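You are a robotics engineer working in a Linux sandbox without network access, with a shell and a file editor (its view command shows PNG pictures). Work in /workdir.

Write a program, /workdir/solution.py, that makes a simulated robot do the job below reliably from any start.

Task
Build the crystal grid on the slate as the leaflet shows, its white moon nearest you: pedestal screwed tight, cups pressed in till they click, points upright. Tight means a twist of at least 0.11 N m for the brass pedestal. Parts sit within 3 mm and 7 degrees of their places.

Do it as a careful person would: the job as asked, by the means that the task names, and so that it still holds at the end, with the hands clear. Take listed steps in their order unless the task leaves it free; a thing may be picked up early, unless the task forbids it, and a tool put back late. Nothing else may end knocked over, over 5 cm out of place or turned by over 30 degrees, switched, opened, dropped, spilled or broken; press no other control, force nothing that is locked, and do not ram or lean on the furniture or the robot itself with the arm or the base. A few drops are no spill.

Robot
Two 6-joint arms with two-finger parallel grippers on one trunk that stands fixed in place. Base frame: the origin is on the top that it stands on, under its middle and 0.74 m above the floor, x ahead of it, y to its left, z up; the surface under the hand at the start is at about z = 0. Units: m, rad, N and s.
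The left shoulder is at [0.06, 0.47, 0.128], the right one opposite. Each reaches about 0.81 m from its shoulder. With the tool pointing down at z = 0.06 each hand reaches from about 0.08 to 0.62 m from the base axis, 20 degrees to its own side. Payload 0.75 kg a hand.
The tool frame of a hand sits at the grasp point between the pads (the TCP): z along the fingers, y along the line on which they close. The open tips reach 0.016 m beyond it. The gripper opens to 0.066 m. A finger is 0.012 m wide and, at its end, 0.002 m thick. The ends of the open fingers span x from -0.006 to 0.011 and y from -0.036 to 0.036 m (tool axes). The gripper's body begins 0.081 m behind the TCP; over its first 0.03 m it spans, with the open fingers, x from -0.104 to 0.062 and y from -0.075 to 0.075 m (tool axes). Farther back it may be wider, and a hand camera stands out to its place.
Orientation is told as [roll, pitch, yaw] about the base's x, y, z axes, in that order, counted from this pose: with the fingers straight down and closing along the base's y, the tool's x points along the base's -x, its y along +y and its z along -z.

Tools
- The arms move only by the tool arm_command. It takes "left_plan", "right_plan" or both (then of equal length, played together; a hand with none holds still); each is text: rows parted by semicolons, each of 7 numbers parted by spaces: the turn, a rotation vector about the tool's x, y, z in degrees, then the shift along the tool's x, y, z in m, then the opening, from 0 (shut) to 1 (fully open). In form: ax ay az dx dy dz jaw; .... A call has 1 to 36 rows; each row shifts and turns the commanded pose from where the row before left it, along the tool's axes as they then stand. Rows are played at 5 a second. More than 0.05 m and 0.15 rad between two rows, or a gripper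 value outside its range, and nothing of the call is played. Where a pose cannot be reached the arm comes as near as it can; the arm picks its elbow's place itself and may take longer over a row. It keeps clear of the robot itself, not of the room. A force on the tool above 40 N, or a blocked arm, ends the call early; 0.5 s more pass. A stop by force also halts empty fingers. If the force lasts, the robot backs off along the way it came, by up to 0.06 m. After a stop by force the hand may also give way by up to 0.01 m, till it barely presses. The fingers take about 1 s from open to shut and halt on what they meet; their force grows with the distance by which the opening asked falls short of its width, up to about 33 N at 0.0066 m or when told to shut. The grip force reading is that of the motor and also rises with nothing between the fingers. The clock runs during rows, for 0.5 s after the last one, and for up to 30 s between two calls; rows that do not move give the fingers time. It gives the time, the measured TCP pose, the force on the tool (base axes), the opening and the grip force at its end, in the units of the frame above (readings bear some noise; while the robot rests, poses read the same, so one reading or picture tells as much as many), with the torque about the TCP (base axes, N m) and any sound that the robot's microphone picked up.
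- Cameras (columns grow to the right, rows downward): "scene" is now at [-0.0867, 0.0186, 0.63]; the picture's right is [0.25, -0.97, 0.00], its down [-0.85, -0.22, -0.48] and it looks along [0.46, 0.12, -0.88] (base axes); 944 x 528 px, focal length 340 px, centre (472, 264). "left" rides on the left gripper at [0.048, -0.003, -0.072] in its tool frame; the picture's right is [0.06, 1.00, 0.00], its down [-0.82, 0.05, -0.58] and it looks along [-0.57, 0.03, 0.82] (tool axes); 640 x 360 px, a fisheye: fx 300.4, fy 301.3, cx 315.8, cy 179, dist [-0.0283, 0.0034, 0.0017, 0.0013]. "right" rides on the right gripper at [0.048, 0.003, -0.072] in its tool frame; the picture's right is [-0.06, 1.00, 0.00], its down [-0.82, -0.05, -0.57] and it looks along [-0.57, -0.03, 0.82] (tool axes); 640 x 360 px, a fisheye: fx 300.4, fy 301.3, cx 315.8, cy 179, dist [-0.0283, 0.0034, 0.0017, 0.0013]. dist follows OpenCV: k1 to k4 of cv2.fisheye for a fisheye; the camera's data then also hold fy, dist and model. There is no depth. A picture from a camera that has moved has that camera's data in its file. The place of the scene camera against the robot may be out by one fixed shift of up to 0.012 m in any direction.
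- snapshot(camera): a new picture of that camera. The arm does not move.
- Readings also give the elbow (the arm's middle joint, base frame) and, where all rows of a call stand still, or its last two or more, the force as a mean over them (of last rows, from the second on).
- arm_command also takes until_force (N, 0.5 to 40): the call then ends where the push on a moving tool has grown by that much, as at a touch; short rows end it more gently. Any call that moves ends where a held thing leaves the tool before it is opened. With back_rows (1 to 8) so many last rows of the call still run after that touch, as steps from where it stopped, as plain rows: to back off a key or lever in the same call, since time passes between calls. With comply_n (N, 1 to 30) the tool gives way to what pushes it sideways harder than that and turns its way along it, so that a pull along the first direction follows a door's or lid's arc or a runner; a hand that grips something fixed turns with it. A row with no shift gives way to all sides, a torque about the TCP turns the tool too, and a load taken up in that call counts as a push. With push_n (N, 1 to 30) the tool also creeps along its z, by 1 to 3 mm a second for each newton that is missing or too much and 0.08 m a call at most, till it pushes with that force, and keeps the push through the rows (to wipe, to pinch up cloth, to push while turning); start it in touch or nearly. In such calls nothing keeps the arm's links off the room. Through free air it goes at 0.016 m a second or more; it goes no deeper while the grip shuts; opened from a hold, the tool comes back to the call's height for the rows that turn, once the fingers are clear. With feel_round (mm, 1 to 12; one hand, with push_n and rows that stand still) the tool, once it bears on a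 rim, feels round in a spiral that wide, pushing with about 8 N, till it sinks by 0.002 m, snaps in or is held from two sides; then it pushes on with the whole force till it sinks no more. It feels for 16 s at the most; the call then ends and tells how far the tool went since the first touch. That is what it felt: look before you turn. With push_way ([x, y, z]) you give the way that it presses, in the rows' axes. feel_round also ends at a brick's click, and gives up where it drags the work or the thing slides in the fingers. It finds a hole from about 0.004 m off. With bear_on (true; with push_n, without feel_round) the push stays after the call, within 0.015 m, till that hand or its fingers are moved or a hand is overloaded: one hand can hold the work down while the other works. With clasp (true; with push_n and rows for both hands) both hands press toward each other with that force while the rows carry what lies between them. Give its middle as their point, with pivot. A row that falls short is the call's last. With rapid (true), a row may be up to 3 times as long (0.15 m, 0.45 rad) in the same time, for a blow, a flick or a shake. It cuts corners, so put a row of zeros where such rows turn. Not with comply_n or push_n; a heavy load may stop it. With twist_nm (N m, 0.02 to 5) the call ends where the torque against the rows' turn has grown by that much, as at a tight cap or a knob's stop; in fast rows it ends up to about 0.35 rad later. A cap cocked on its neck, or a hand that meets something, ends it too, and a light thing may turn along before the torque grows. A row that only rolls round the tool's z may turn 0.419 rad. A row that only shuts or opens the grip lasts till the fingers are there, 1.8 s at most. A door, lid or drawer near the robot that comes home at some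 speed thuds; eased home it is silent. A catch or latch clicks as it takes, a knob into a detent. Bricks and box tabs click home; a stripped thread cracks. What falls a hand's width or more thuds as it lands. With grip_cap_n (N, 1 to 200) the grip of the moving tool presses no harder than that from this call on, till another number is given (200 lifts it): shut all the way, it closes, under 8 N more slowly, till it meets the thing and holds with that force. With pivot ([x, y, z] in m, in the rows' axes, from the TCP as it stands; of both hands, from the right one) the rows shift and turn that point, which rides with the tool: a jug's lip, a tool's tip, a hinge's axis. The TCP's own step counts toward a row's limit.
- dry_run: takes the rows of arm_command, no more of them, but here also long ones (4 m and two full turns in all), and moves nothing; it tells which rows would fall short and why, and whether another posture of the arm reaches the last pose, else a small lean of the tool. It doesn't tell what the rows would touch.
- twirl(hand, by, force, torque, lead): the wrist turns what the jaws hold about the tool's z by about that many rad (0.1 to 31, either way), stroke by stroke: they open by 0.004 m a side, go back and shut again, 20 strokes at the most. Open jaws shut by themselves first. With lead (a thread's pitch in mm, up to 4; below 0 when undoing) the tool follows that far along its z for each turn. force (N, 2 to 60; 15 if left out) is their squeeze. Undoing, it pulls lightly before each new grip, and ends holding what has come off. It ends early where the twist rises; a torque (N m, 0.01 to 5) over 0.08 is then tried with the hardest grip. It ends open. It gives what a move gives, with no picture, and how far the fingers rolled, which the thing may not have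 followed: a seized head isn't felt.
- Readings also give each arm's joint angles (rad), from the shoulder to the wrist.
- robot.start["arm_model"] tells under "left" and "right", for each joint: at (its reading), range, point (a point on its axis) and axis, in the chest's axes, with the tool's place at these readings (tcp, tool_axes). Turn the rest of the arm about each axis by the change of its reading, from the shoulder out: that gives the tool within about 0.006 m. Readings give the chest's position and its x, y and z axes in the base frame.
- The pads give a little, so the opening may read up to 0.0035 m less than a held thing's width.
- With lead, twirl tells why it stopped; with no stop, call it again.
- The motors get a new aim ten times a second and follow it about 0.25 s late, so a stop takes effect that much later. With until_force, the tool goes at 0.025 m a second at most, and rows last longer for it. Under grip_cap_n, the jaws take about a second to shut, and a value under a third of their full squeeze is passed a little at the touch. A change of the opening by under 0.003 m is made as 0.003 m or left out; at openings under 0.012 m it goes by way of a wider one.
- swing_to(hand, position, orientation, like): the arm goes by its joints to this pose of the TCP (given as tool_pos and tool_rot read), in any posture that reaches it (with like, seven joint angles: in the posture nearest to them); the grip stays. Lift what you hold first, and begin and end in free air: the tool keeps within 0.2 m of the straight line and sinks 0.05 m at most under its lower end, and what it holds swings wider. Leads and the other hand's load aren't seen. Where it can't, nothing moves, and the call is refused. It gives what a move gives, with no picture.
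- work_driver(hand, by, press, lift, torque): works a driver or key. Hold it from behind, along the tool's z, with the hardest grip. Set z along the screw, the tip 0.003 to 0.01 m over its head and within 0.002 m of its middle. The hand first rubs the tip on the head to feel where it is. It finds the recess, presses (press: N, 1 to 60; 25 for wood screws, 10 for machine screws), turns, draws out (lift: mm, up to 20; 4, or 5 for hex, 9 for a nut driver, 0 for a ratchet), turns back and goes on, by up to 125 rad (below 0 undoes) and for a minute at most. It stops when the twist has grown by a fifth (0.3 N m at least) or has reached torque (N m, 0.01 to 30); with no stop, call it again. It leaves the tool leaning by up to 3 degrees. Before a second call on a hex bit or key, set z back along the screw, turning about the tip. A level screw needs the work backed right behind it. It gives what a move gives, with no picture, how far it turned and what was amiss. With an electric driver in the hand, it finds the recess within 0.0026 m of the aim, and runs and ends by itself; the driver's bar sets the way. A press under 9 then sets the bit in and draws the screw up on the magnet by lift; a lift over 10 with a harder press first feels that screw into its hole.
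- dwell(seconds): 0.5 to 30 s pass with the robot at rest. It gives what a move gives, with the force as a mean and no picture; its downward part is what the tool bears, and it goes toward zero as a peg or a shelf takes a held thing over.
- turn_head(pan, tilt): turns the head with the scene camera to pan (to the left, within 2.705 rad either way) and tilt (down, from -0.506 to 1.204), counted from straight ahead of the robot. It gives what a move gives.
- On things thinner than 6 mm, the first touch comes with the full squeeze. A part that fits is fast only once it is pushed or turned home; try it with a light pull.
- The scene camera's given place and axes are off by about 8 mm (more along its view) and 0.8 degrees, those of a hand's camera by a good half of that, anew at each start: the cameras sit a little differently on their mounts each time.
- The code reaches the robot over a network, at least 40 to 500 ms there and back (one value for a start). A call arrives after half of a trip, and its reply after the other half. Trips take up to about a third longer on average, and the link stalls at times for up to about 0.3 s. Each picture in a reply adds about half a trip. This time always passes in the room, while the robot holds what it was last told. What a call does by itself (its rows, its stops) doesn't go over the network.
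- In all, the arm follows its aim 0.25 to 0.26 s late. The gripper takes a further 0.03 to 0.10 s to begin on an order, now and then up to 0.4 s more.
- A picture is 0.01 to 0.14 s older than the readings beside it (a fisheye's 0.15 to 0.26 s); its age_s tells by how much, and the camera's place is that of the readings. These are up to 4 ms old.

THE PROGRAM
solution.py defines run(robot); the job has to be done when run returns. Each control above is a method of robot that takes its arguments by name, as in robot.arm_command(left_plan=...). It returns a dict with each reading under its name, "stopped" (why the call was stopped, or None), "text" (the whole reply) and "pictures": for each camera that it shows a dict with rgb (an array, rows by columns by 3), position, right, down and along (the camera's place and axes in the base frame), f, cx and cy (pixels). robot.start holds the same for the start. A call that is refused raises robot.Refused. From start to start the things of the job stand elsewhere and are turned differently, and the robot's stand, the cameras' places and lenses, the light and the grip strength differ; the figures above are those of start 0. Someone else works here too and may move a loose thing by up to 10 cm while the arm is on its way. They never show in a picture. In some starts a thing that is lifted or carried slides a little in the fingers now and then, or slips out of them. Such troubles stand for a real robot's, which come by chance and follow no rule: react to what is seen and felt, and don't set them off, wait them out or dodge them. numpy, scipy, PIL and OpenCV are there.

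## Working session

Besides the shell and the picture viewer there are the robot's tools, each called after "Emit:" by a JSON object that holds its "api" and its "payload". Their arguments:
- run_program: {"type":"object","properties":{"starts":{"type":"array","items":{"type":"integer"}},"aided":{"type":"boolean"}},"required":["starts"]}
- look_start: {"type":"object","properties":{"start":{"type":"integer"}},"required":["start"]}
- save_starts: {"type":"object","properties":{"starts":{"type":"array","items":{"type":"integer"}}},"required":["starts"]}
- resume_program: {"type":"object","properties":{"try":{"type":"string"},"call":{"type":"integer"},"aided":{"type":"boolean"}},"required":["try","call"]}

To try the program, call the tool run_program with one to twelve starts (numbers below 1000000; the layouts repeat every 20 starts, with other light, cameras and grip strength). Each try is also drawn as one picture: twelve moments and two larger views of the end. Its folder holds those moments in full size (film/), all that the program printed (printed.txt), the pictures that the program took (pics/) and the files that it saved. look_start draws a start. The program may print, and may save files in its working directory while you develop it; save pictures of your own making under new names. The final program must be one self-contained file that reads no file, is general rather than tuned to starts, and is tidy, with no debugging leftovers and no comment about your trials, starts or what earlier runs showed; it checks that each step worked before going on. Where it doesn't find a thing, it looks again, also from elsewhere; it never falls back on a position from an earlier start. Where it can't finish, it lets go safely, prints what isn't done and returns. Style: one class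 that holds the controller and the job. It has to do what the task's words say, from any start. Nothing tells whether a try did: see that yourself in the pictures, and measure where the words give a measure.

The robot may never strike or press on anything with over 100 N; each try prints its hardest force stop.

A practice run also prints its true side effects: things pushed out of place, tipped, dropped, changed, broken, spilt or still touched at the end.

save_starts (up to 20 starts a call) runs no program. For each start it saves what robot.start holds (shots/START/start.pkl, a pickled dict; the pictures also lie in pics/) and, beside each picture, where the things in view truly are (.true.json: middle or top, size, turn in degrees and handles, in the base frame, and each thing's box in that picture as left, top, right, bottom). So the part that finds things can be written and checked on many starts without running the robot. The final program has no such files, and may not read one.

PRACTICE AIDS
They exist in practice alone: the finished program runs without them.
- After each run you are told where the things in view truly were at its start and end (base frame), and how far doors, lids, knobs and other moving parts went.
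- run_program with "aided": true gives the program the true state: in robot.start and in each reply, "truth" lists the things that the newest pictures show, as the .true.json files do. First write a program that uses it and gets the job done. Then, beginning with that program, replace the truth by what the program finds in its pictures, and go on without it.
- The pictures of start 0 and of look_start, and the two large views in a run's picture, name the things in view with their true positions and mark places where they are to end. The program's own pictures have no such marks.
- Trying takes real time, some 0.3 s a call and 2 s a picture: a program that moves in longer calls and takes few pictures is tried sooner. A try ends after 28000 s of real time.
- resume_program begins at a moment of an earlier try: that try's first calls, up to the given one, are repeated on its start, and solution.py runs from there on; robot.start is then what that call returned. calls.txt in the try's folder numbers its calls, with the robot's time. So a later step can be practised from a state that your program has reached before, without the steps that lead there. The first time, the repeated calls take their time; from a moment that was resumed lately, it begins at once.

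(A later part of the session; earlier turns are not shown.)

```bash
cd /workdir && cut -c1-520 runs/008*/printed.txt | head -n -17
```

```text
64 9.5 [ 0.   0.2  9.5  0.1 -0.3 -0.2] F [2.7, -9.0, -1.6] -0.04 e6 -4 w 31.3 21.0
65 4 [ 0.3 -0.1  8.7 -0.3 -0.1 -0.2] F [-0.3, -2.6, 9.3] 0.04 e6 0 w 31.3 20.9
66 p4 [ 0.4 -0.1  8.7 -0.4 -0.1 -0.1] F [-0.8, 0.1, 9.8] 0.01 e6 -1 w 31.3 21.3
67 wig [ 0.8 -0.1  8.6 -0.6  0.1  0. ] F [-0.2, -0.4, 11.2] -0.01 e6 -0 w 31.3 20.8
71 back [ 1.7 -0.5  6.4 -0.7  0.3 69.7] F [1.1, -1.9, 2.7] -0.03 e6 9 w 46.4 0.0
72 shut [ 1.2  0.8  4.9 -0.   0.1 70. ] F [-0.1, 2.8, 0.8] -0.03 e6 4 w 0.0 10.6
73 turn [ 1.3  1.1  4.8  0.   0.  13.3] F [-0.5, 2.6, 0.3] 0.09 e6 -7 w 0.0 11.0
74 turn [  1.2   0.    4.3  -0.5  -0.2 -43.9] F [-0.4, -0.3, 1.4] 0.04 e6 -8 w 0.0 10.3
75 turn [   1.1    0.8    4.3   -0.2   -0.1 -101.2] F [0.0, 0.4, 0.5] 0.02 e6 -8 w 0.0 10.8
76 turn [   1.3    0.8    4.2   -0.    -0.1 -158.2] F [-1.1, 2.9, -0.3] 0.01 e6 -15 w 0.0 10.7
77 turn [  1.1   0.    4.2  -0.1   0.5 144.4] F [0.9, 0.0, 0.8] 0.02 e6 -12 w 0.0 10.1
[{'name': 'brass pedestal', 'centre': [0.25, 0.001, 0.04], 'size': [0.034, 0.034, 0.055], 'yaw': 105.0, 'tilt': 86, 'foot_top_z': [0.022, 0.059]}]
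80 back [ 0.9  1.   3.7  0.   0.1 70. ] F [-0.6, 0.5, -0.7] -0.05 e6 4 w 45.7 0.1
81 shut [ 1.3  0.7  3.6 -0.1  0.  70.3] F [-0.6, 0.3, 0.4] -0.01 e6 -3 w 0.0 16.4
82 turn [ 1.   0.7  3.5 -0.   0.1 13.7] F [-1.3, 4.0, -0.2] 0.05 e6 -13 w 0.0 16.3
83 turn [  1.   -0.4   3.8  -0.4  -0.1 -43.8] F [0.4, -2.7, 0.2] 0.0 e6 -9 w 0.0 16.6
84 turn [   1.4    0.7    3.6   -0.    -0.1 -100.8] F [-1.1, 1.8, 0.3] 0.04 e6 -16 w 0.0 16.6
[{'name': 'brass pedestal', 'centre': [0.25, 0.001, 0.04], 'size': [0.034, 0.034, 0.055], 'yaw': 105.0, 'tilt': 86, 'foot_top_z': [0.022, 0.059]}]
87 hard [   0.6    1.4    3.7   -0.1    0.1 -100.8] F [-0.5, 2.8, 0.4] -0.07 e6 0 w 0.0 16.4
88 tighten [   0.6    1.3    3.7   -0.2    0.2 -102. ] F [-1.5, 3.4, 0.0] 0.03 e6 -8 w 0.0 16.1
89 tighten [   0.7    1.     3.4   -0.1    0.  -103.3] F [-0.5, 0.4, 1.2] 0.05 e6 -9 w 0.0 16.2
90 tighten [   0.9    0.5    3.4   -0.3   -0.2 -104.4] F [0.5, -0.6, 0.4] 0.03 e6 -10 w 0.0 16.3
91 tighten [   1.1   -0.5    3.4   -0.3   -0.4 -105.6] F [1.1, -3.0, 1.1] 0.04 e6 -10 w 0.0 16.5
92 tighten [   1.1    0.1    3.4   -0.2   -0.3 -106.8] F [0.8, -1.4, 1.3] 0.08 e6 -10 w 0.0 16.4
93 tighten [   1.3    1.1    3.6   -0.    -0.1 -107.9] F [-0.5, 1.8, 0.2] 0.03 e6 -10 w 0.0 16.6
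94 tighten [   1.4    0.4    3.2   -0.    -0.3 -109.1] F [0.1, -0.1, -0.1] 0.06 e6 -9 w 0.0 16.4
95 tighten [   0.3    0.1    3.4   -0.5   -0.1 -110.5] F [-0.4, -1.5, 0.7] 0.03 e6 -3 w 0.0 16.8
96 tighten [   0.7   -0.1    3.3   -0.3   -0.3 -111.8] F [1.3, -3.0, 1.1] 0.06 e6 -10 w 0.0 16.1
97 tighten [   1.1    0.6    3.2   -0.2   -0.2 -113. ] F [0.0, -0.5, 0.1] 0.08 e6 -8 w 0.0 16.6
98 tighten [   1.1   -0.4    3.2   -0.4   -0.3 -114.3] F [0.6, -3.3, 0.6] 0.03 e6 -7 w 0.0 17.0
99 tighten [   1.2    0.4    2.6   -0.1   -0.2 -115.5] F [-0.5, -0.2, 0.3] 0.06 e6 -9 w 0.0 16.6
[{'name': 'brass pedestal', 'centre': [0.25, 0.001, 0.04], 'size': [0.034, 0.034, 0.055], 'yaw': 105.0, 'tilt': 86, 'foot_top_z': [0.022, 0.059]}]
109 gripped [ 0.1  0.3  1.1 -0.1  0.2  0.1] F [-2.0, 3.3, -0.4] 0.0 e6 -3 w 22.7 21.0
113 lifted [ 0.6 -0.2 88.3  0.2  0.   0.1] F [-0.2, 0.9, -3.1] 0.05 e6 -11 w 22.7 20.5
117 over [ 0.   0.5 12.8 -0.1  0.1 -0.3] F [2.6, -4.5, -0.9] -0.05 e6 -0 w 22.7 20.5
    seen [-0.2  0.3 12.6 -0.2  0.  -0.2] 1981
120 4 [ 0.5 -0.5  7.8 -0.1 -0.1  0.1] F [-0.2, -0.2, 6.1] -0.02 e6 2 w 22.7 20.8
121 p3 [ 0.2 -0.1  2.2  0.1 -0.   0.2] F [0.3, 0.2, 7.6] -0.05 e6 1 w 22.7 21.0
122 p6 [ 0.3 -0.2  2.1  0.1 -0.   0.1] F [-0.6, 0.3, 9.7] -0.08 e6 1 w 22.7 21.3
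123 p9 [ 0.3 -0.3  2.   0.1 -0.1  0.2] F [0.5, 0.4, 14.0] -0.08 e6 -2 w 22.7 20.8
124 p12 [ 0.2 -0.3  1.9  0.  -0.1  0.2] F [-1.1, 0.0, 16.5] -0.05 e6 -1 w 22.7 21.1
125 p15 [ 0.2 -0.3  1.8  0.  -0.1  0.2] F [0.7, -1.4, 16.4] 0.0 e6 -1 w 22.7 21.4
  [126] arm_command None ['heard: snap']
126 p18 [-0.1 -0.2  1.3  0.1 -0.1  0.2] F [1.2, -1.9, 19.8] 0.02 e6 -3 w 22.7 21.3
127 p21 [-0.  -0.1  0.7  0.  -0.1  0.2] F [1.3, -2.6, 19.5] -0.03 e6 -1 w 22.7 21.7
    seen [-0.4  0.1  0.6 -0.  -0.2  0.2] 1955
131 open [ 0.4  0.3  0.3  0.1 -0.3  0.1] F [0.4, 0.5, 1.7] 0.0 e6 -3 w 39.6 0.0
[{'name': 'brass cup', 'centre': [0.118, 0.195, 0.025], 'size': [0.024, 0.024, 0.024], 'yaw': 90.0, 'tilt': 0, 'foot_top_z': [0.013, 0.037]}, {'name': 'brass cup', 'centre': [0.218, 0.108, 0.028], 'size': [0.024, 0.024, 0.024], 'yaw': 90.0, 'tilt': 0, 'foot_top_z': [0.016, 0.04]}]
140 gripped [-0.6  0.2 -0.4  0.   0.4 -0.1] F [2.6, -1.1, -0.4] 0.04 e6 -5 w 19.1 20.9
144 lifted [-0.6  0.2 88.2  0.2  0.3 -0.2] F [-0.2, 0.9, -2.4] -0.06 e6 -1 w 19.1 20.6
152 over [-0.8 -0.8  2.6 -0.   0.1  0.1] F [-0.2, 1.2, -4.1] -0.04 e6 -3 w 19.1 21.0
    seen [-0.9 -0.   1.7  0.1  0.3  0.1] 2427
155 -4 [ 0.1 -1.3 -1.2 -0.4 -0.3 -0.3] F [-0.2, -1.8, 3.8] 0.05 e6 -5 w 19.1 21.2
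156 -10 [ 0.2 -1.1 -1.7 -0.4 -0.2 -0.3] F [-1.0, 1.3, 14.8] 0.0 e6 7 w 19.1 20.6
157 -16 [ 0.1 -0.6 -2.  -0.7 -0.5 -0.2] F [-1.8, 5.2, 19.1] -0.07 e6 4 w 19.1 20.9
159 open [  0.4  -0.4 -13.8  -0.3  -0.2   0. ] F [1.3, -0.6, 2.3] -0.05 e6 3 w 36.0 0.0
[{'name': 'milky quartz point', 'centre': [0.118, 0.34, 0.039], 'size': [0.02, 0.023, 0.056], 'yaw': 98.0, 'tilt': 0, 'foot_top_z': [0.011, 0.067]}, {'name': 'milky quartz point', 'centre': [0.249, 0.054, 0.042], 'size': [0.02, 0.023, 0.056], 'yaw': 150.0, 'tilt': 0, 'foot_top_z': [0.014, 0.07]}, {'name': 'milky quartz point', 'centre': [0.183, -0.34, 0.039], 'size': [0.02, 0.023, 0.056], 'yaw': 166.0, 'tilt': 0, 'foot_top_z': [0.011, 0.067]}]
166 gripped [ 0.6 -0.5  0.8  0.2  0.  -0.2] F [-2.3, 2.7, 0.6] 0.05 e6 -10 w 28.4 20.9
170 lifted [ 0.6  0.9 89.5  0.3  0.2  0.4] F [-0.9, 0.3, -3.2] 0.05 e6 -6 w 28.4 21.1
172 over [ 0.4 -0.2  6.5 -0.4 -0.2  0. ] F [0.6, -0.3, 1.9] 0.0 e6 -4 w 28.4 21.7
    seen [ 0.3 -0.4  8.2 -0.4 -0.3  0.1] 1933
175 1 [ 0.8 -1.   2.8 -0.4 -0.2  0. ] F [-0.4, 2.6, 8.2] -0.08 e6 -4 w 28.4 21.0
176 -2 [ 0.7 -1.1  2.7 -0.5 -0.2  0. ] F [-1.6, 3.3, 12.8] 0.02 e6 -3 w 28.4 20.9
177 -5 [ 0.8 -1.1  2.6 -0.5 -0.3  0. ] F [-2.3, 6.0, 17.1] -0.04 e6 -4 w 28.4 20.6
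178 open [ 0.8 -1.   2.8 -0.4 -0.2  0. ] F [-1.2, 0.7, 0.4] 0.02 e6 -4 w 45.4 0.0
Traceback (most recent call last):
  File "solution.py", line 485, in run
    try: experiment(job)
         ~~~~~~~~~~^^^^^
```

```bash
cd /workdir && ls . src dev runs && cat src/10_geom.py src/20_const.py src/30_fun.py
```

```text
.:
dev
pics
runs
shots
solution.py
src
start0

dev:
a1.py
a2.py
a3.py
a4.py
a4b.py
a5.py
a6.py
base0.py
build.sh
cal0.pkl
cal1.pkl
cal2.pkl
calb0.pkl
calb1.pkl
calb2.pkl
e1.py
e2.py
e3.py
hook.py
m1.jpg
m2.jpg
mont.py
sol.py
t.py
v0.py

runs:
002_start0
003_start0
003_start1
003_start2
004_start3
005_start1
006_start1
007_start1
008_start1

src:
10_geom.py
20_const.py
30_fun.py
50_ctl.py
import itertools
from types import SimpleNamespace

import cv2
import numpy as np
from numpy.linalg import inv, norm
from scipy.spatial.transform import Rotation

MM = 0.001
DEG = np.pi / 180
UP = np.array([0.0, 0.0, 1.0])

# The robot.
SIDE = {"left": 1, "right": -1}
FINGERS_DOWN = np.diag([-1.0, 1.0, -1.0, 1.0])
FULL_OPENING = 66 * MM
REAL_JOINTS = [0, 1, 3, 4, 5, 6]
JOINT_STIFFNESS = np.array([43.0, 265.0, 227.0, 78.0, 37.0, 10.4])
FISHEYE_CENTRE_SHIFT = np.array([1.25, 0.8])
# How far an arm's foot (6), its last five joints and its camera's seat (6) may be off.
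ARM_DOUBT = np.array([0.03, 0.03, 0.02, 0.015, 0.015, 0.03, 0.02, 0.02, 0.06, 0.06, 0.06,
                      0.005, 0.005, 0.005, 0.008, 0.008, 0.008])

# The slate: its frame lies in the middle of its top, with x pointing away from the moon.
SLATE_RADIUS = 140 * MM
SLATE_HEIGHT = 25 * MM
SPOKES = np.array([[np.cos(a), np.sin(a), 0.0] for a in np.arange(12) * 30 * DEG])
SOCKETS = 62 * MM * SPOKES[0::2]
HOLES = 108 * MM * SPOKES[1::2]
GOLD_CIRCLES = np.array([(0, 0, radius * MM) for radius in (61.75, 123.8, 133.8)]
                        + [(x, y, radius * MM) for x, y, _ in SOCKETS for radius in (61.75, 14.2)]
                        + [(x, y, 7.7 * MM) for x, y, _ in HOLES])

PARKING = np.array([0.34, 0.36, 0.22])
# Tool poses (x, y, z, yaw, lean about x and y) from which the left hand studies the slate.
CALIBRATION_POSES = [(0.05, 0.22, 0.14, -1.7, -0.1, 0.0), (-0.06, 0.2, 0.13, -1.0, 0.15, -0.1),
                     (0.0, 0.08, 0.09, -1.5, 0.25, 0.2), (-0.06, 0.03, 0.07, -0.7, -0.25, -0.2),
                     (-0.04, -0.03, 0.08, 0.5, -0.15, 0.1), (0.03, 0.0, 0.08, 0.0, 0.0, 0.3),
                     (-0.04, 0.04, 0.07, 0.1, 0.25, -0.15), (0.04, 0.05, 0.09, -1.9, -0.25, 0.1)]


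# ---------------------------------------------------------------- poses and kinematics

def pose(shift=(0, 0, 0), turn=(0, 0, 0)):
    """A 4x4 pose from a shift and a rotation vector."""
    result = np.eye(4)
    result[:3, :3] = cv2.Rodrigues(np.array(turn, float))[0]
    result[:3, 3] = shift
    return result


def apply(frame, points):
    return np.asarray(points) @ frame[:3, :3].T + frame[:3, 3]


def gap(to, start):
    """The shift and the turn, in the outer axes, that lead from one pose to another."""
    turn = Rotation.from_matrix(to[:3, :3] @ start[:3, :3].T).as_rotvec()
    return np.r_[to[:3, 3] - start[:3, 3], turn]


def nudge(start, step):
    """The pose shifted by step[:3] and turned in place by step[3:]; undoes gap."""
    result = pose(start[:3, 3] + step[:3], step[3:])
    result[:3, :3] = result[:3, :3] @ start[:3, :3]
    return result


def raised(frame, height):
    return pose(UP * height) @ frame


def hand_pose(position, yaw=0.0, lean=(0.0, 0.0)):
    """The tool pointing down with its camera facing along yaw, leant about x and y."""
    return pose(position, (*lean, 0)) @ pose(turn=UP * yaw) @ FINGERS_DOWN


def yaw_of(frame):
    return np.arctan2(-frame[0, 1], frame[1, 1])


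def tilt_of(frame):
    return np.arccos(np.clip(frame[2, 2], -1, 1))


def wrap(angle, period=2 * np.pi):
    return (angle + period / 2) % period - period / 2


def unit(vectors):
    return vectors / (norm(vectors, axis=-1, keepdims=True) + 1e-12)


def slopes(function, size, step=1e-6):
    """A function's value at zero and its Jacobian there."""
    value = function(np.zeros(size))
    return value, np.array([function(e * step) - value for e in np.eye(size)]).T / step


def forward(chain, angles):
    """The tool's pose in the base frame at these joint angles, and its Jacobian."""
    frame, axes, points = np.eye(4), [], []
    for axis, point, angle in zip(chain.axes, chain.points, angles - chain.angles):
        axes.append(frame[:3, :3] @ axis)
        points.append(apply(frame, point))
        link = pose(turn=axis * angle)
        link[:3, 3] = point - link[:3, :3] @ point
        frame = frame @ link
    tool = frame @ chain.tool
    return tool, np.hstack([np.cross(axes, tool[:3, 3] - points), axes]).T


def inverse(chain, tool, angles):
    """The joint angles near the given ones that put the tool at a pose, or None."""
    for _ in range(40):
        reached, jacobian = forward(chain, angles)
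        miss = gap(tool, reached)
        if norm(miss) < 1e-6:
            return angles
        step = np.linalg.solve(jacobian.T @ jacobian + 1e-6 * np.eye(6), jacobian.T @ miss)
        angles = angles + step * min(1.0, 0.4 / np.abs(step).max())
    return None


# ---------------------------------------------------------------- cameras

def lens_factor(view, angle):
    return np.polyval([*view.bend[::-1], 1.0], angle ** 2)


def to_pixels(view, points):
    """Where points of the world show in a view."""
    local = (np.asarray(points) - view.pose[:3, 3]) @ view.pose[:3, :3]
    if view.bend is None:
        return local[..., :2] / local[..., 2:] * view.focal + view.centre
    off_axis = norm(local[..., :2], axis=-1, keepdims=True) + 1e-12
    angle = np.arctan2(off_axis, local[..., 2:])
    return local[..., :2] * angle * lens_factor(view, angle) / off_axis * view.focal + view.centre


def to_rays(view, pixels):
    """Unit rays through pixels, in the camera's axes."""
    flat = (pixels - view.centre) / view.focal
    radius = norm(flat, axis=-1, keepdims=True) + 1e-12
    angle = np.arctan(radius)
    if view.bend is not None:
        for _ in range(6):
            angle = radius / lens_factor(view, angle)
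    return np.concatenate([flat * np.sin(angle) / radius, np.cos(angle)], axis=-1)


def sample(image, pixels):
    """An image's values at a 1-D or 2-D array of pixel positions; 0 outside of it."""
    grid = np.asarray(pixels, np.float32)
    if grid.ndim == 2:
        return sample(image, grid[None])[0]
    return cv2.remap(image, grid[..., 0], grid[..., 1], cv2.INTER_LINEAR)


def on_plane(camera, rays):
    """Where rays of a camera meet the plane z = 0."""
    ways = rays @ camera[:3, :3].T
    return camera[:2, 3] - ways[..., :2] * camera[2, 3] / np.minimum(ways[..., 2:], -1e-3)


# ---------------------------------------------------------------- seeing the slate

def gold_lines(view):
    """Rays to the middles of thin golden lines, and to a pixel across and along them."""
    red, green, blue = cv2.split(view.rgb)
    gold = blur(red + 0.5 * green - 0.7 * blue, 0.7 if view.bend is None else 1.2)
    dx, dy, dxx, dyy, dxy = (cv2.Sobel(gold, cv2.CV_32F, i, j) / (8 if i + j == 1 else 4)
                             for i, j in ((1, 0), (0, 1), (2, 0), (0, 2), (1, 1)))
    spread = np.hypot((dxx - dyy) / 2, dxy)
    across, along = (dxx + dyy) / 2 - spread, (dxx + dyy) / 2 + spread
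    angle = 0.5 * np.arctan2(-2 * dxy, dyy - dxx)
    offset = -(dx * np.cos(angle) + dy * np.sin(angle)) / np.minimum(across, -1e-6)
    crest = ((np.abs(offset) < 0.55) & (np.abs(along) < -0.45 * across)
             & (-across > 0.03 * (blur(green, 3) + 15))
             & (blur(red - blue, 1) > blur(red - blue, 4) + 1))
    crest[:3] = crest[-3:] = crest[:, :3] = crest[:, -3:] = False
    normals = np.c_[np.cos(angle[crest]), np.sin(angle[crest])]
    pixels = np.argwhere(crest)[:, ::-1] + normals * offset[crest][:, None]
    return to_rays(view, np.stack([pixels, pixels + normals, pixels + normals[:, ::-1] * (1, -1)]))


def blur(image, sigma):
    return cv2.GaussianBlur(image, (0, 0), sigma)


def search_slate(camera, lines, reach, turns):
    """Poses of the camera over the slate, best first, found by sliding its pattern around."""
    cell = 2 * MM
    inner, outer = int(SLATE_RADIUS / cell), int((SLATE_RADIUS + reach) / cell)
    cells = np.round(on_plane(camera, lines[0]) / cell).astype(int)
    cells = cells[(np.abs(cells) <= outer).all(axis=1)] + outer
    seen = np.zeros((2 * outer + 1,) * 2, np.float32)
    seen[cells[:, 1], cells[:, 0]] = 1
    seen, found = blur(seen, 1), []
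    for turn in turns:
        drawn = np.zeros((2 * inner + 1,) * 2, np.float32)
        middles = GOLD_CIRCLES[:, :2] @ pose(turn=UP * turn)[:2, :2].T / cell + inner
        for middle, radius in zip(middles, GOLD_CIRCLES[:, 2] / cell):
            cv2.circle(drawn, np.round(middle * 16).astype(int), int(radius * 16), 1, shift=4)
        match = cv2.matchTemplate(seen, blur(drawn, 0.7) - blur(drawn, 3), cv2.TM_CCORR)
        _, score, _, corner = cv2.minMaxLoc(match)
        shift = (np.array(corner) + inner - outer) * cell
        found.append((score, inv(pose((*shift, 0), UP * turn)) @ camera))
    return [camera for _, camera in sorted(found, key=lambda item: -item[0])]


def fit_slate(camera, lines):
    """Refines a camera's pose over the slate; also gives how many line pixels agree."""
    agreeing = 0
    for slack in (8, 5, 3, 2, 1.5, 1, 0.6, 0.4, 0.3):
        near = norm(on_plane(camera, lines[0]), axis=1) < SLATE_RADIUS + 5 * MM
        spot, beside, ahead = on_plane(camera, lines[:, near])
        tangent = unit(ahead - spot)
        pixel = np.abs(((beside - spot) * tangent[:, ::-1] * (1, -1)).sum(axis=1)) + 1e-9
        spokes = spot[:, None] - GOLD_CIRCLES[:, :2]
        length = np.hypot(spokes[..., 0], spokes[..., 1])
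        askew = np.abs(np.einsum("pcx,px->pc", spokes, tangent)) / length
        cost = np.abs(length - GOLD_CIRCLES[:, 2]) + 0.05 * np.maximum(askew - 0.25, 0)
        miss = cost.min(axis=1) / pixel
        keep = miss < 4 * slack
        if keep.sum() < 30:
            return camera, 0
        circles, rays = GOLD_CIRCLES[cost.argmin(axis=1)[keep]], lines[0, near][keep]
        weight = 1 / (1 + (miss[keep] / slack) ** 2) / pixel[keep]
        value, jacobian = slopes(lambda step: weight * (
            norm(on_plane(nudge(camera, step), rays) - circles[:, :2], axis=1) - circles[:, 2]), 6)
        damping = np.diag([3e4] * 3 + [3e3] * 3) * slack ** 2
        camera = nudge(camera, -np.linalg.solve(jacobian.T @ jacobian + damping, jacobian.T @ value))
        agreeing = int((miss < 0.7).sum())
    return camera, agreeing


def find_slate(view, expected, reach, turns):
    """The slate's pose in the world as a view shows it, and how many line pixels agree."""
    lines = gold_lines(view)
    guesses = [inv(expected) @ view.pose]
    if reach:
        guesses = search_slate(guesses[0], lines, reach, turns)[:2]
    camera, agreeing = max((fit_slate(guess, lines) for guess in guesses), key=lambda fit: fit[1])
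    if reach:
        camera, agreeing = fit_slate(camera, lines)
    return view.pose @ inv(camera), agreeing


def given_pose(picture):
    axes = np.transpose([picture["right"], picture["down"], picture["along"]])
    return pose(picture["position"], Rotation.from_matrix(axes).as_rotvec())


def make_view(picture, camera):
    """A picture together with its lens and the camera's true pose."""
    bend = picture.get("dist")
    centre = np.array([picture["cx"], picture["cy"]])
    return SimpleNamespace(rgb=picture["rgb"].astype(np.float32), pose=camera, bend=bend,
                           focal=np.array([picture["f"], picture.get("fy", picture["f"])]),
                           centre=centre - 0.5 if bend is None else centre + FISHEYE_CENTRE_SHIFT)
```

```bash
cd /workdir && cat src/50_ctl.py dev/build.sh dev/hook.py dev/t.py dev/mont.py; cat dev/e3.py
```

```text
class CrystalGrid:
    """Drives the two arms and builds the grid. Its world frame is the slate's at the start."""

    def __init__(self, robot):
        self.robot = robot
        self.readings = dict(robot.start)
        self.arms = {name: self.describe_arm(name) for name in SIDE}
        self.slate = np.eye(4)
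        self.scene_to_world = np.eye(4)

    # ------------------------------------------------------------ the controller

    def describe_arm(self, name):
        start = self.robot.start
        model = start["arm_model"][name]
        chest = np.array(start["chest position"])
        tool = pose(chest + model["tcp"],
                    Rotation.from_matrix(np.transpose(model["tool_axes"])).as_rotvec())
        chain = SimpleNamespace(axes=unit(np.array(model["axis"])[REAL_JOINTS]),
                                points=np.array(model["point"])[REAL_JOINTS] + chest,
                                angles=np.array(model["at"])[REAL_JOINTS],
                                limits=np.array(model["range"])[REAL_JOINTS], tool=tool)
        mount = inv(self.read_tool(name)) @ given_pose(start["pictures"][name])
        return SimpleNamespace(
            name=name, side=SIDE[name], chain=chain, given_mount=mount,
            foot=np.eye(4), offsets=np.zeros(6), mount=mount,
            angles=chain.angles, aim=None, heading=np.zeros(6), bias=np.zeros(6),
            opening=FULL_OPENING, parked=False)

    def read_tool(self, name):
        turn = Rotation.from_euler("xyz", self.readings[name + "_tool_rot"]).as_rotvec()
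        return pose(self.readings[name + "_tool_pos"], turn) @ FINGERS_DOWN

    def call(self, control, **arguments):
        reply = getattr(self.robot, control)(**arguments)
        self.readings.update(reply)
        for name, arm in self.arms.items():
            coarse = np.array(self.readings[name + "_joint angles"])[REAL_JOINTS]
            fine = inverse(arm.chain, self.read_tool(name), coarse)
            arm.angles = coarse if fine is None or np.abs(fine - coarse).max() > 0.05 else fine
        return reply

    def tool(self, arm):
        """Where the tool truly is in the world."""
        return arm.foot @ forward(arm.chain, arm.angles + arm.offsets)[0]

    def width(self, arm):
        return self.readings[arm.name + "_width"]

    def solve(self, arm, tool, near=None):
        """The joint readings at which the tool truly is at this pose; None if out of reach."""
        near = arm.angles if near is None else near
        angles = inverse(arm.chain, inv(arm.foot) @ tool, near + arm.offsets)
        if angles is None:
            return None
        angles = angles - arm.offsets
        low, high = arm.chain.limits.T
        return angles if ((angles > low + 0.08) & (angles < high - 0.08)).all() else None

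    def trail(self, arm, angles, heading):
        """How far the joints rest from their aim, by weight and by friction."""
        reach = norm(forward(arm.chain, angles)[0][:2, 3] - arm.chain.points[0, :2])
        sag = np.array([0, 39 * reach, 10, 0, 0, 0])
        friction = np.array([4, 21 * reach, 6.5, 2.5, 2, 5])
        return (sag - friction * heading) / 1000 + arm.bias

    def play(self, arm, aims, **options):
        """Plays one row for each set of joint aims."""
        reply = None
        for first in range(0, len(aims), 36):
            rows = []
            for aim in aims[first:first + 36]:
                step = inv(forward(arm.chain, arm.aim)[0]) @ forward(arm.chain, aim)[0]
                step = gap(step, np.eye(4))
                rows.append([*step[3:] / DEG, *step[:3], arm.opening / FULL_OPENING])
                arm.aim = aim
            plan = "; ".join(" ".join(f"{value:.6f}" for value in row) for row in rows)
            reply = self.call("arm_command", **{arm.name + "_plan": plan}, **options)
        return reply

    def move(self, arm, *goals, speed=0.2, rest=0, free=True):
        """Takes the tool along straight lines through true poses."""
        start, angles, aims = self.tool(arm), arm.angles, []
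        for goal in goals:
            way = gap(goal, start)
            count = int(max(norm(way[:3]) / min(speed / 5, 0.036), norm(way[3:]) / 0.11)) + 1
            for index in range(1, count + 1):
                ahead = self.solve(arm, nudge(start, way * index / count), angles)
                if ahead is None:
                    raise RuntimeError(f"the {arm.name} arm does not reach there")
                moving = np.abs(ahead - angles) > 0.0005
                arm.heading = np.where(moving, np.sign(ahead - angles), arm.heading)
                aims.append(ahead - self.trail(arm, ahead, arm.heading))
                angles = ahead
            start = goal
        arm.parked = False
        reply = self.play(arm, aims + aims[-1:] * rest)
        if free:
            arm.bias = np.clip(arm.bias + 0.4 * (arm.angles - angles), -0.02, 0.02)
        return reply

    def settle(self, arm, goal, within=0.6 * MM, tries=6):
        """Inches the tool onto a pose that it has nearly reached."""
        for _ in range(tries):
            miss = gap(goal, self.tool(arm))
            if norm(miss[:2]) < within and abs(miss[2]) < within + MM and norm(miss[3:]) < DEG:
                return
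            if norm(miss[3:]) > 0.8 * DEG or norm(miss[:3]) > 6 * MM:
                self.move(arm, goal, speed=0.05)
                continue
            jacobian = arm.foot[:3, :3] @ forward(arm.chain, arm.angles + arm.offsets)[1][:3, :3]
            step = np.r_[np.linalg.solve(jacobian, miss[:3]), 0, 0, 0]
            moving = np.abs(step) > 0.0006
            arm.heading = np.where(moving, np.sign(step), arm.heading)
            wanted = arm.angles + step
            self.play(arm, [np.where(moving, wanted - self.trail(arm, wanted, arm.heading), arm.aim)])
            arm.bias = np.clip(arm.bias + 0.6 * moving * (arm.angles - wanted), -0.02, 0.02)

    def press(self, arm, goal, forces):
        """Aims beyond a pose so that the soft joints push there with these forces, one a row."""
        angles = self.solve(arm, goal)
        jacobian = arm.foot[:3, :3] @ forward(arm.chain, angles + arm.offsets)[1][:3]
        rest = angles - self.trail(arm, angles, arm.heading)
        return self.play(arm, [rest + jacobian.T @ force / JOINT_STIFFNESS for force in forces])

    def grip(self, arm, opening, **options):
        arm.opening = opening
        return self.play(arm, [arm.aim], **options)

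    def swing(self, arm, tool):
        """Goes to a pose as the robot reads it, which makes the arm's aim known."""
        turn = Rotation.from_matrix((tool @ FINGERS_DOWN)[:3, :3]).as_euler("xyz")
        self.call("swing_to", hand=arm.name, position=tool[:3, 3].tolist(),
                  orientation=turn.tolist(), like=self.readings[arm.name + "_joint angles"])
        arm.aim = inverse(arm.chain, tool, arm.angles)

    def look(self, arm=None):
        """A new view from a hand's camera, or from the head's."""
        name = arm.name if arm else "scene"
        picture = self.call("snapshot", camera=name)["pictures"][name]
        return make_view(picture, self.tool(arm) @ arm.mount if arm
                         else self.scene_to_world @ given_pose(picture))

    def calibrate(self, arm):
        """Learns the arm's and its camera's errors from views of the slate."""
        sightings, foot, errors = [], arm.foot, np.zeros(len(ARM_DOUBT))

        def adopt(values):
            arm.foot = nudge(np.eye(4), values[:6]) @ foot
            arm.offsets = np.r_[0, values[6:11]]
            arm.mount = nudge(arm.given_mount, values[11:])

        def misses(step):
            adopt(errors + step)
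            return np.concatenate([(errors + step) / ARM_DOUBT] + [
                gap(camera @ inv(arm.mount), arm.foot @ forward(arm.chain, angles + arm.offsets)[0])
                * trust / np.repeat([0.15 * MM, 0.05 * DEG], 3) for angles, camera, trust in sightings])

        for x, y, z, yaw, roll, pitch in CALIBRATION_POSES:
            self.move(arm, hand_pose((x, y * arm.side, z), yaw * arm.side, (roll * arm.side, pitch)), rest=2)
            view = self.look(arm)
            slate, agreeing = find_slate(view, self.slate, 0.06, np.arange(-2, 3) * 3 * DEG)
            if agreeing > 400:
                sightings.append((arm.angles, inv(slate) @ view.pose, min(1.0, agreeing / 1500)))
                for _ in range(3):
                    value, jacobian = slopes(misses, len(errors))
                    errors -= np.linalg.lstsq(jacobian, value, rcond=None)[0]
                adopt(errors)
            print(arm.name, agreeing, np.round(gap(slate, np.eye(4)) * [1e3, 1e3, 1e3, 57, 57, 57], 1), round((value ** 2).sum())) #DBG
        print(np.round(errors * 1e3, 1), np.round(np.sqrt(np.diag(inv(jacobian.T @ jacobian))) * 1e3, 1)) #DBG

    def park(self, arm):
        if not arm.parked:
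            self.move(arm, arm.foot @ hand_pose(PARKING * (1, arm.side, 1)))
            arm.parked = True

    def get_ready(self):
        for arm in self.arms.values():
            self.swing(arm, hand_pose(PARKING * (1, arm.side, 1)))
        self.call("turn_head", pan=0.0, tilt=1.1)
        slate, agreeing = find_slate(self.look(), pose((0.25, 0, SLATE_HEIGHT)), 0.25, np.arange(-10, 10) * 3 * DEG)
        print(agreeing, slate) #DBG
        self.scene_to_world = inv(slate)
        for arm in self.arms.values():
            arm.foot = inv(pose((*slate[:2, 3], SLATE_HEIGHT), UP * yaw_of(slate)))
            self.calibrate(arm)
            self.park(arm)

#!/bin/bash
# usage: build.sh [experiment file]
cd /workdir
cat src/*.py > dev/sol.py
if [ -n "$1" ]; then cat dev/sol.py dev/hook.py $1 > solution.py; else grep -v '#DBG' dev/sol.py > solution.py; fi
python3 -c "import solution"

import pickle, time, traceback
np.set_printoptions(precision=1, suppress=True, linewidth=200)
U = np.array([1e3] * 3 + [180 / np.pi] * 3)
RESUME = None
class Dev(CrystalGrid):
    def __init__(self, robot):
        self.log = []; self.views = []
        if RESUME is None: return super().__init__(robot)
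        self.log = pickle.load(open(f'/workdir/runs/{RESUME[0]}/log.pkl', 'rb'))['log'][:RESUME[1]]
        super().__init__(SimpleNamespace(start=pickle.load(open('/workdir/shots/0/start.pkl', 'rb'))))
        self.robot = robot
        for e in self.log: self.readings.update(e['o'])
        self.readings.update(robot.start)
        old = pickle.loads(self.log[-1]['state'])
        for n, a in self.arms.items(): old['arms'][n] = SimpleNamespace(**{**vars(a), **vars(old['arms'][n])})
        vars(self).update(old)
    def call(self, control, **k):
        o = super().call(control, **k)
        self.log.append(dict(control=control, k=k, o={a: b for a, b in o.items() if a != 'pictures'}, state=pickle.dumps(self.state())))
        ex = [l for l in o['text'].split('\n') if not l.startswith(('left_', 'right_', 'chest', 'clock', 'head pan', 'taken', 'left joints', 'right joints'))]
        if ex or o.get('stopped'): print('  [%d]' % len(self.log), control, o.get('stopped'), ex)
        return o
    def state(self): return {a: b for a, b in vars(self).items() if a not in ('robot', 'log', 'views', 'readings', 'start_view')}
    def look(self, arm=None):
        v = super().look(arm)
        self.views.append(dict(call=len(self.log), name=arm.name if arm else 'scene', tool=self.tool(arm) if arm else None, width=self.width(arm) if arm else None,
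            png=cv2.imencode('.png', v.rgb.astype(np.uint8))[1], **{a: b for a, b in vars(v).items() if np.size(b) < 1000}))
        return v
    def truth(self, name): return [t for t in self.readings.get('truth', []) if name in t['name']]
    def save(self): pickle.dump(dict(log=self.log, views=self.views), open('log.pkl', 'wb'))
def run(robot):
    job = Dev(robot)
    try: experiment(job)
    except Exception: traceback.print_exc(file=__import__('sys').stdout)
    finally:
        job.save()
import sys,pickle; sys.path.insert(0,'/workdir/dev')
from sol import *
import sol
from mont import mont
np.set_printoptions(precision=2,suppress=True,linewidth=200)
U=np.array([1e3]*3+[180/np.pi]*3)
def load(run):
    D=pickle.load(open(f'/workdir/runs/{run}/log.pkl','rb')); V=[]
    for d in D['views']: V.append(View(**d))
    return D['log'],V
class View(SimpleNamespace):
    def __getattr__(s,k):
        if k=='rgb': s.rgb=cv2.imdecode(s.png,1).astype(np.float32); return s.rgb
        raise AttributeError(k)
def zoom(v,p,half,n=400,pts=(),gain=1.4,text=''):
    a=unit(np.array(p)-v.pose[:3,3]); r=unit(np.cross(a,v.pose[:3,1]*(1 if v.bend is not None else -1))); d=np.cross(a,r); g=np.linspace(-half,half,n)
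    P=p+g[None,:,None]*r+g[:,None,None]*d; uv=to_pixels(v,P).astype(np.float32)
    im=np.clip(cv2.remap(v.rgb,uv[...,0],uv[...,1],cv2.INTER_CUBIC)*gain,0,255).astype(np.uint8)[...,::-1].copy()
    for Q,c in pts:
        w=np.array(Q).reshape(-1,3)-v.pose[:3,3]; w=w/(w@a)[:,None]*norm(p-v.pose[:3,3])
        for x,y in zip(w@r,w@d): cv2.circle(im,(int((x/half+1)/2*(n-1)*16),int((y/half+1)/2*(n-1)*16)),14,c,-1,cv2.LINE_AA,4)
    cv2.putText(im,text,(2,11),0,0.38,(0,255,255),1)
    return im
def show(ims,cols): cv2.imwrite('/workdir/dev/m1.jpg',mont(ims,cols))
def side(v,p,hw,z0,z1,k=8,gain=1.4):
    a=unit((np.array(p)-v.pose[:3,3])*[1,1,0]); r=np.cross(a,UP)
    P=np.array(p)+np.arange(-hw,hw,1/k)[None,:,None]*MM*r+np.arange(z1,z0,-1/k)[:,None,None]*MM*UP; uv=to_pixels(v,P).astype(np.float32)
    im=np.clip(cv2.remap(v.rgb,uv[...,0],uv[...,1],cv2.INTER_CUBIC)*gain,0,255).astype(np.uint8)[...,::-1].copy()
    im[::3,::5*k]=(0,255,0); im[::5*k,::3]=(0,255,0); im[z1*k,:]=255; im[:,hw*k]=255
    return im
import cv2,sys,numpy as np
def mont(ims,cols):
    h=max(i.shape[0] for i in ims); w=max(i.shape[1] for i in ims)
    rows=(len(ims)+cols-1)//cols
    o=np.zeros((rows*h,cols*w,3),np.uint8)
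    for k,i in enumerate(ims):
        if i.ndim==2: i=np.dstack([i]*3)
        o[k//cols*h:k//cols*h+i.shape[0],k%cols*w:k%cols*w+i.shape[1]]=i
    return o
if __name__=='__main__':
    out=sys.argv[1]; cols=int(sys.argv[2]); sc=float(sys.argv[3])
    ims=[]
    for f in sys.argv[4:]:
        i=cv2.resize(cv2.imread(f),None,fx=sc,fy=sc,interpolation=cv2.INTER_AREA if sc<1 else cv2.INTER_CUBIC)
        if 'left' in f or 'right' in f: i=i[::-1,::-1].copy()
        cv2.putText(i,'/'.join(f.split('/')[-3:]),(3,12),0,0.4,(0,255,255),1)
        ims.append(i)
    cv2.imwrite(out,mont(ims,cols))
RESUME=('007_start1', 63)
def experiment(j):
    L, R = j.arms['left'], j.arms['right']
    W = lambda x, y, z: np.array([x - 0.218, y + 0.0005, z - 0.025])
    def say(t, g): print(len(j.log), t, gap(j.tool(L), g) * U, 'F', j.readings['left_force'], j.readings['left_ft_torque'][2], 'e6 %.0f' % ((L.aim - L.angles)[5] * 1e3), 'w %.1f' % (j.width(L) * 1e3), j.readings['left_grasp_force'])
    def seen(g):
        v = j.look(L); s, n = find_slate(v, j.slate, 0, 0); print('    seen', gap(inv(s) @ j.tool(L), g) * U, n)
    def pick(g, w):
        L.opening = w; j.move(L, raised(g, 0.09)); j.move(L, g, speed=0.08); j.settle(L, g); j.look(L)
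        j.grip(L, 0); say('gripped', g); j.look(L); held = inv(j.tool(L)) @ g
        j.move(L, raised(g, 0.02), speed=0.05); j.move(L, raised(g, 0.09)); j.look(L); say('lifted', g)
        held[1, 3] = 0
        return held
    def over(g, h):
        j.move(L, raised(g, 0.08)); j.move(L, raised(g, h), speed=0.08); j.settle(L, raised(g, h)); say('over', g); seen(g); j.look(R)
    wig = lambda f, a: [np.array([a * np.cos(k * 1.57), a * np.sin(k * 1.57), -f]) for k in range(8)] + [-f * UP]
    g = hand_pose((-0.0011, 0, 0.051 - 0.0028))
    j.move(L, raised(g, 9.5 * MM), speed=0.02); j.settle(L, raised(g, 9.5 * MM)); say(9.5, g)
    j.move(L, raised(g, 4 * MM), speed=0.02, free=False); say(4, g)
    j.press(L, raised(g, 4 * MM), [-2 * UP, -4 * UP]); say('p4', g)
    j.press(L, raised(g, 4 * MM), wig(4, 1)); say('wig', g); j.look(R)
    def at(q6):
        q = j.solve(L, g); return g @ pose(turn=-UP * (q6 - q[5]))
    def spin(q6, step):
        n = int(abs(q6 - L.aim[5]) / step) + 1
        return j.play(L, [np.r_[L.aim[:5], L.aim[5] + (q6 - L.aim[5]) * (i + 1) / n] for i in range(n)])
    j.press(L, raised(g, 4 * MM), [0 * UP]); tight = False
    for k in range(5):
        j.grip(L, 0.046); spin(2.5, 0.4); say('back', g); j.grip(L, 0, grip_cap_n=6); say('shut', g)
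        for q in (1.5, 0.5, -0.5, -1.5, -2.5):
            spin(q, 0.26); say('turn', g)
            if abs((L.aim - L.angles)[5]) > 0.015: tight = True; break
        j.look(R); print(j.truth('pedestal'))
        if tight: break
    spin(L.angles[5], 0.1); j.grip(L, 0, grip_cap_n=200); say('hard', g)
    for k in range(12):
        spin(L.angles[5] - 0.03, 0.1); say('tighten', g)
    spin(L.angles[5], 0.1); j.grip(L, 0.05); j.look(R); print(j.truth('pedestal')); spin(1.2, 0.4)
    j.move(L, raised(g, 0.06))
    held = pick(hand_pose(W(0.178, 0.195, 0.042)) @ pose((-0.002, 0, 0)), 0.04)
    g = hand_pose(HOLES[1] + UP * 0.019) @ pose((-0.002, 0, 0)) @ inv(held)
    over(g, 0.013)
    j.move(L, raised(g, 4 * MM), speed=0.02, free=False); say(4, g)
    for f in (3, 6, 9, 12, 15, 18, 21):
        o = j.press(L, raised(g, 1 * MM), [-f * UP]); say('p%d' % f, g)
        if 'click' in o['text']: break
    seen(g); j.look(R); j.press(L, g, [-3 * UP, 0 * UP]); j.grip(L, 0.04); say('open', g); j.move(L, raised(g, 0.09)); j.look(L); print(j.truth('cup'))
    held = pick(hand_pose(W(0.248, 0.34, 0.052), -18 * DEG) @ pose((-0.002, 0, 0)), 0.04)
    g = hand_pose(SOCKETS[1] + UP * 0.041) @ pose((-0.002, 0, 0)) @ inv(held)
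    over(g, 0.003)
    for z in (-4, -10, -16):
        j.move(L, raised(g, z * MM), speed=0.02, free=False); say(z, g)
    j.look(R); j.grip(L, 0.036); say('open', g); j.move(L, raised(g, 0.07)); j.look(L); print(j.truth('quartz'))
    held = pick(hand_pose(W(0.176, 0.265, 0.036)) @ pose((-0.002, 0, 0)), 0.048)
    g = hand_pose(HOLES[1] + UP * 0.031) @ pose((-0.002, 0, 0)) @ inv(held)
    over(g, 0.006)
    for z in (1, -2, -5):
        j.move(L, raised(g, z * MM), speed=0.02, free=False); say(z, g)
    j.grip(L, 0.045); say('open', g); j.move(L, raised(g, 0.07)); j.look(L); print(j.truth('orange'))
```

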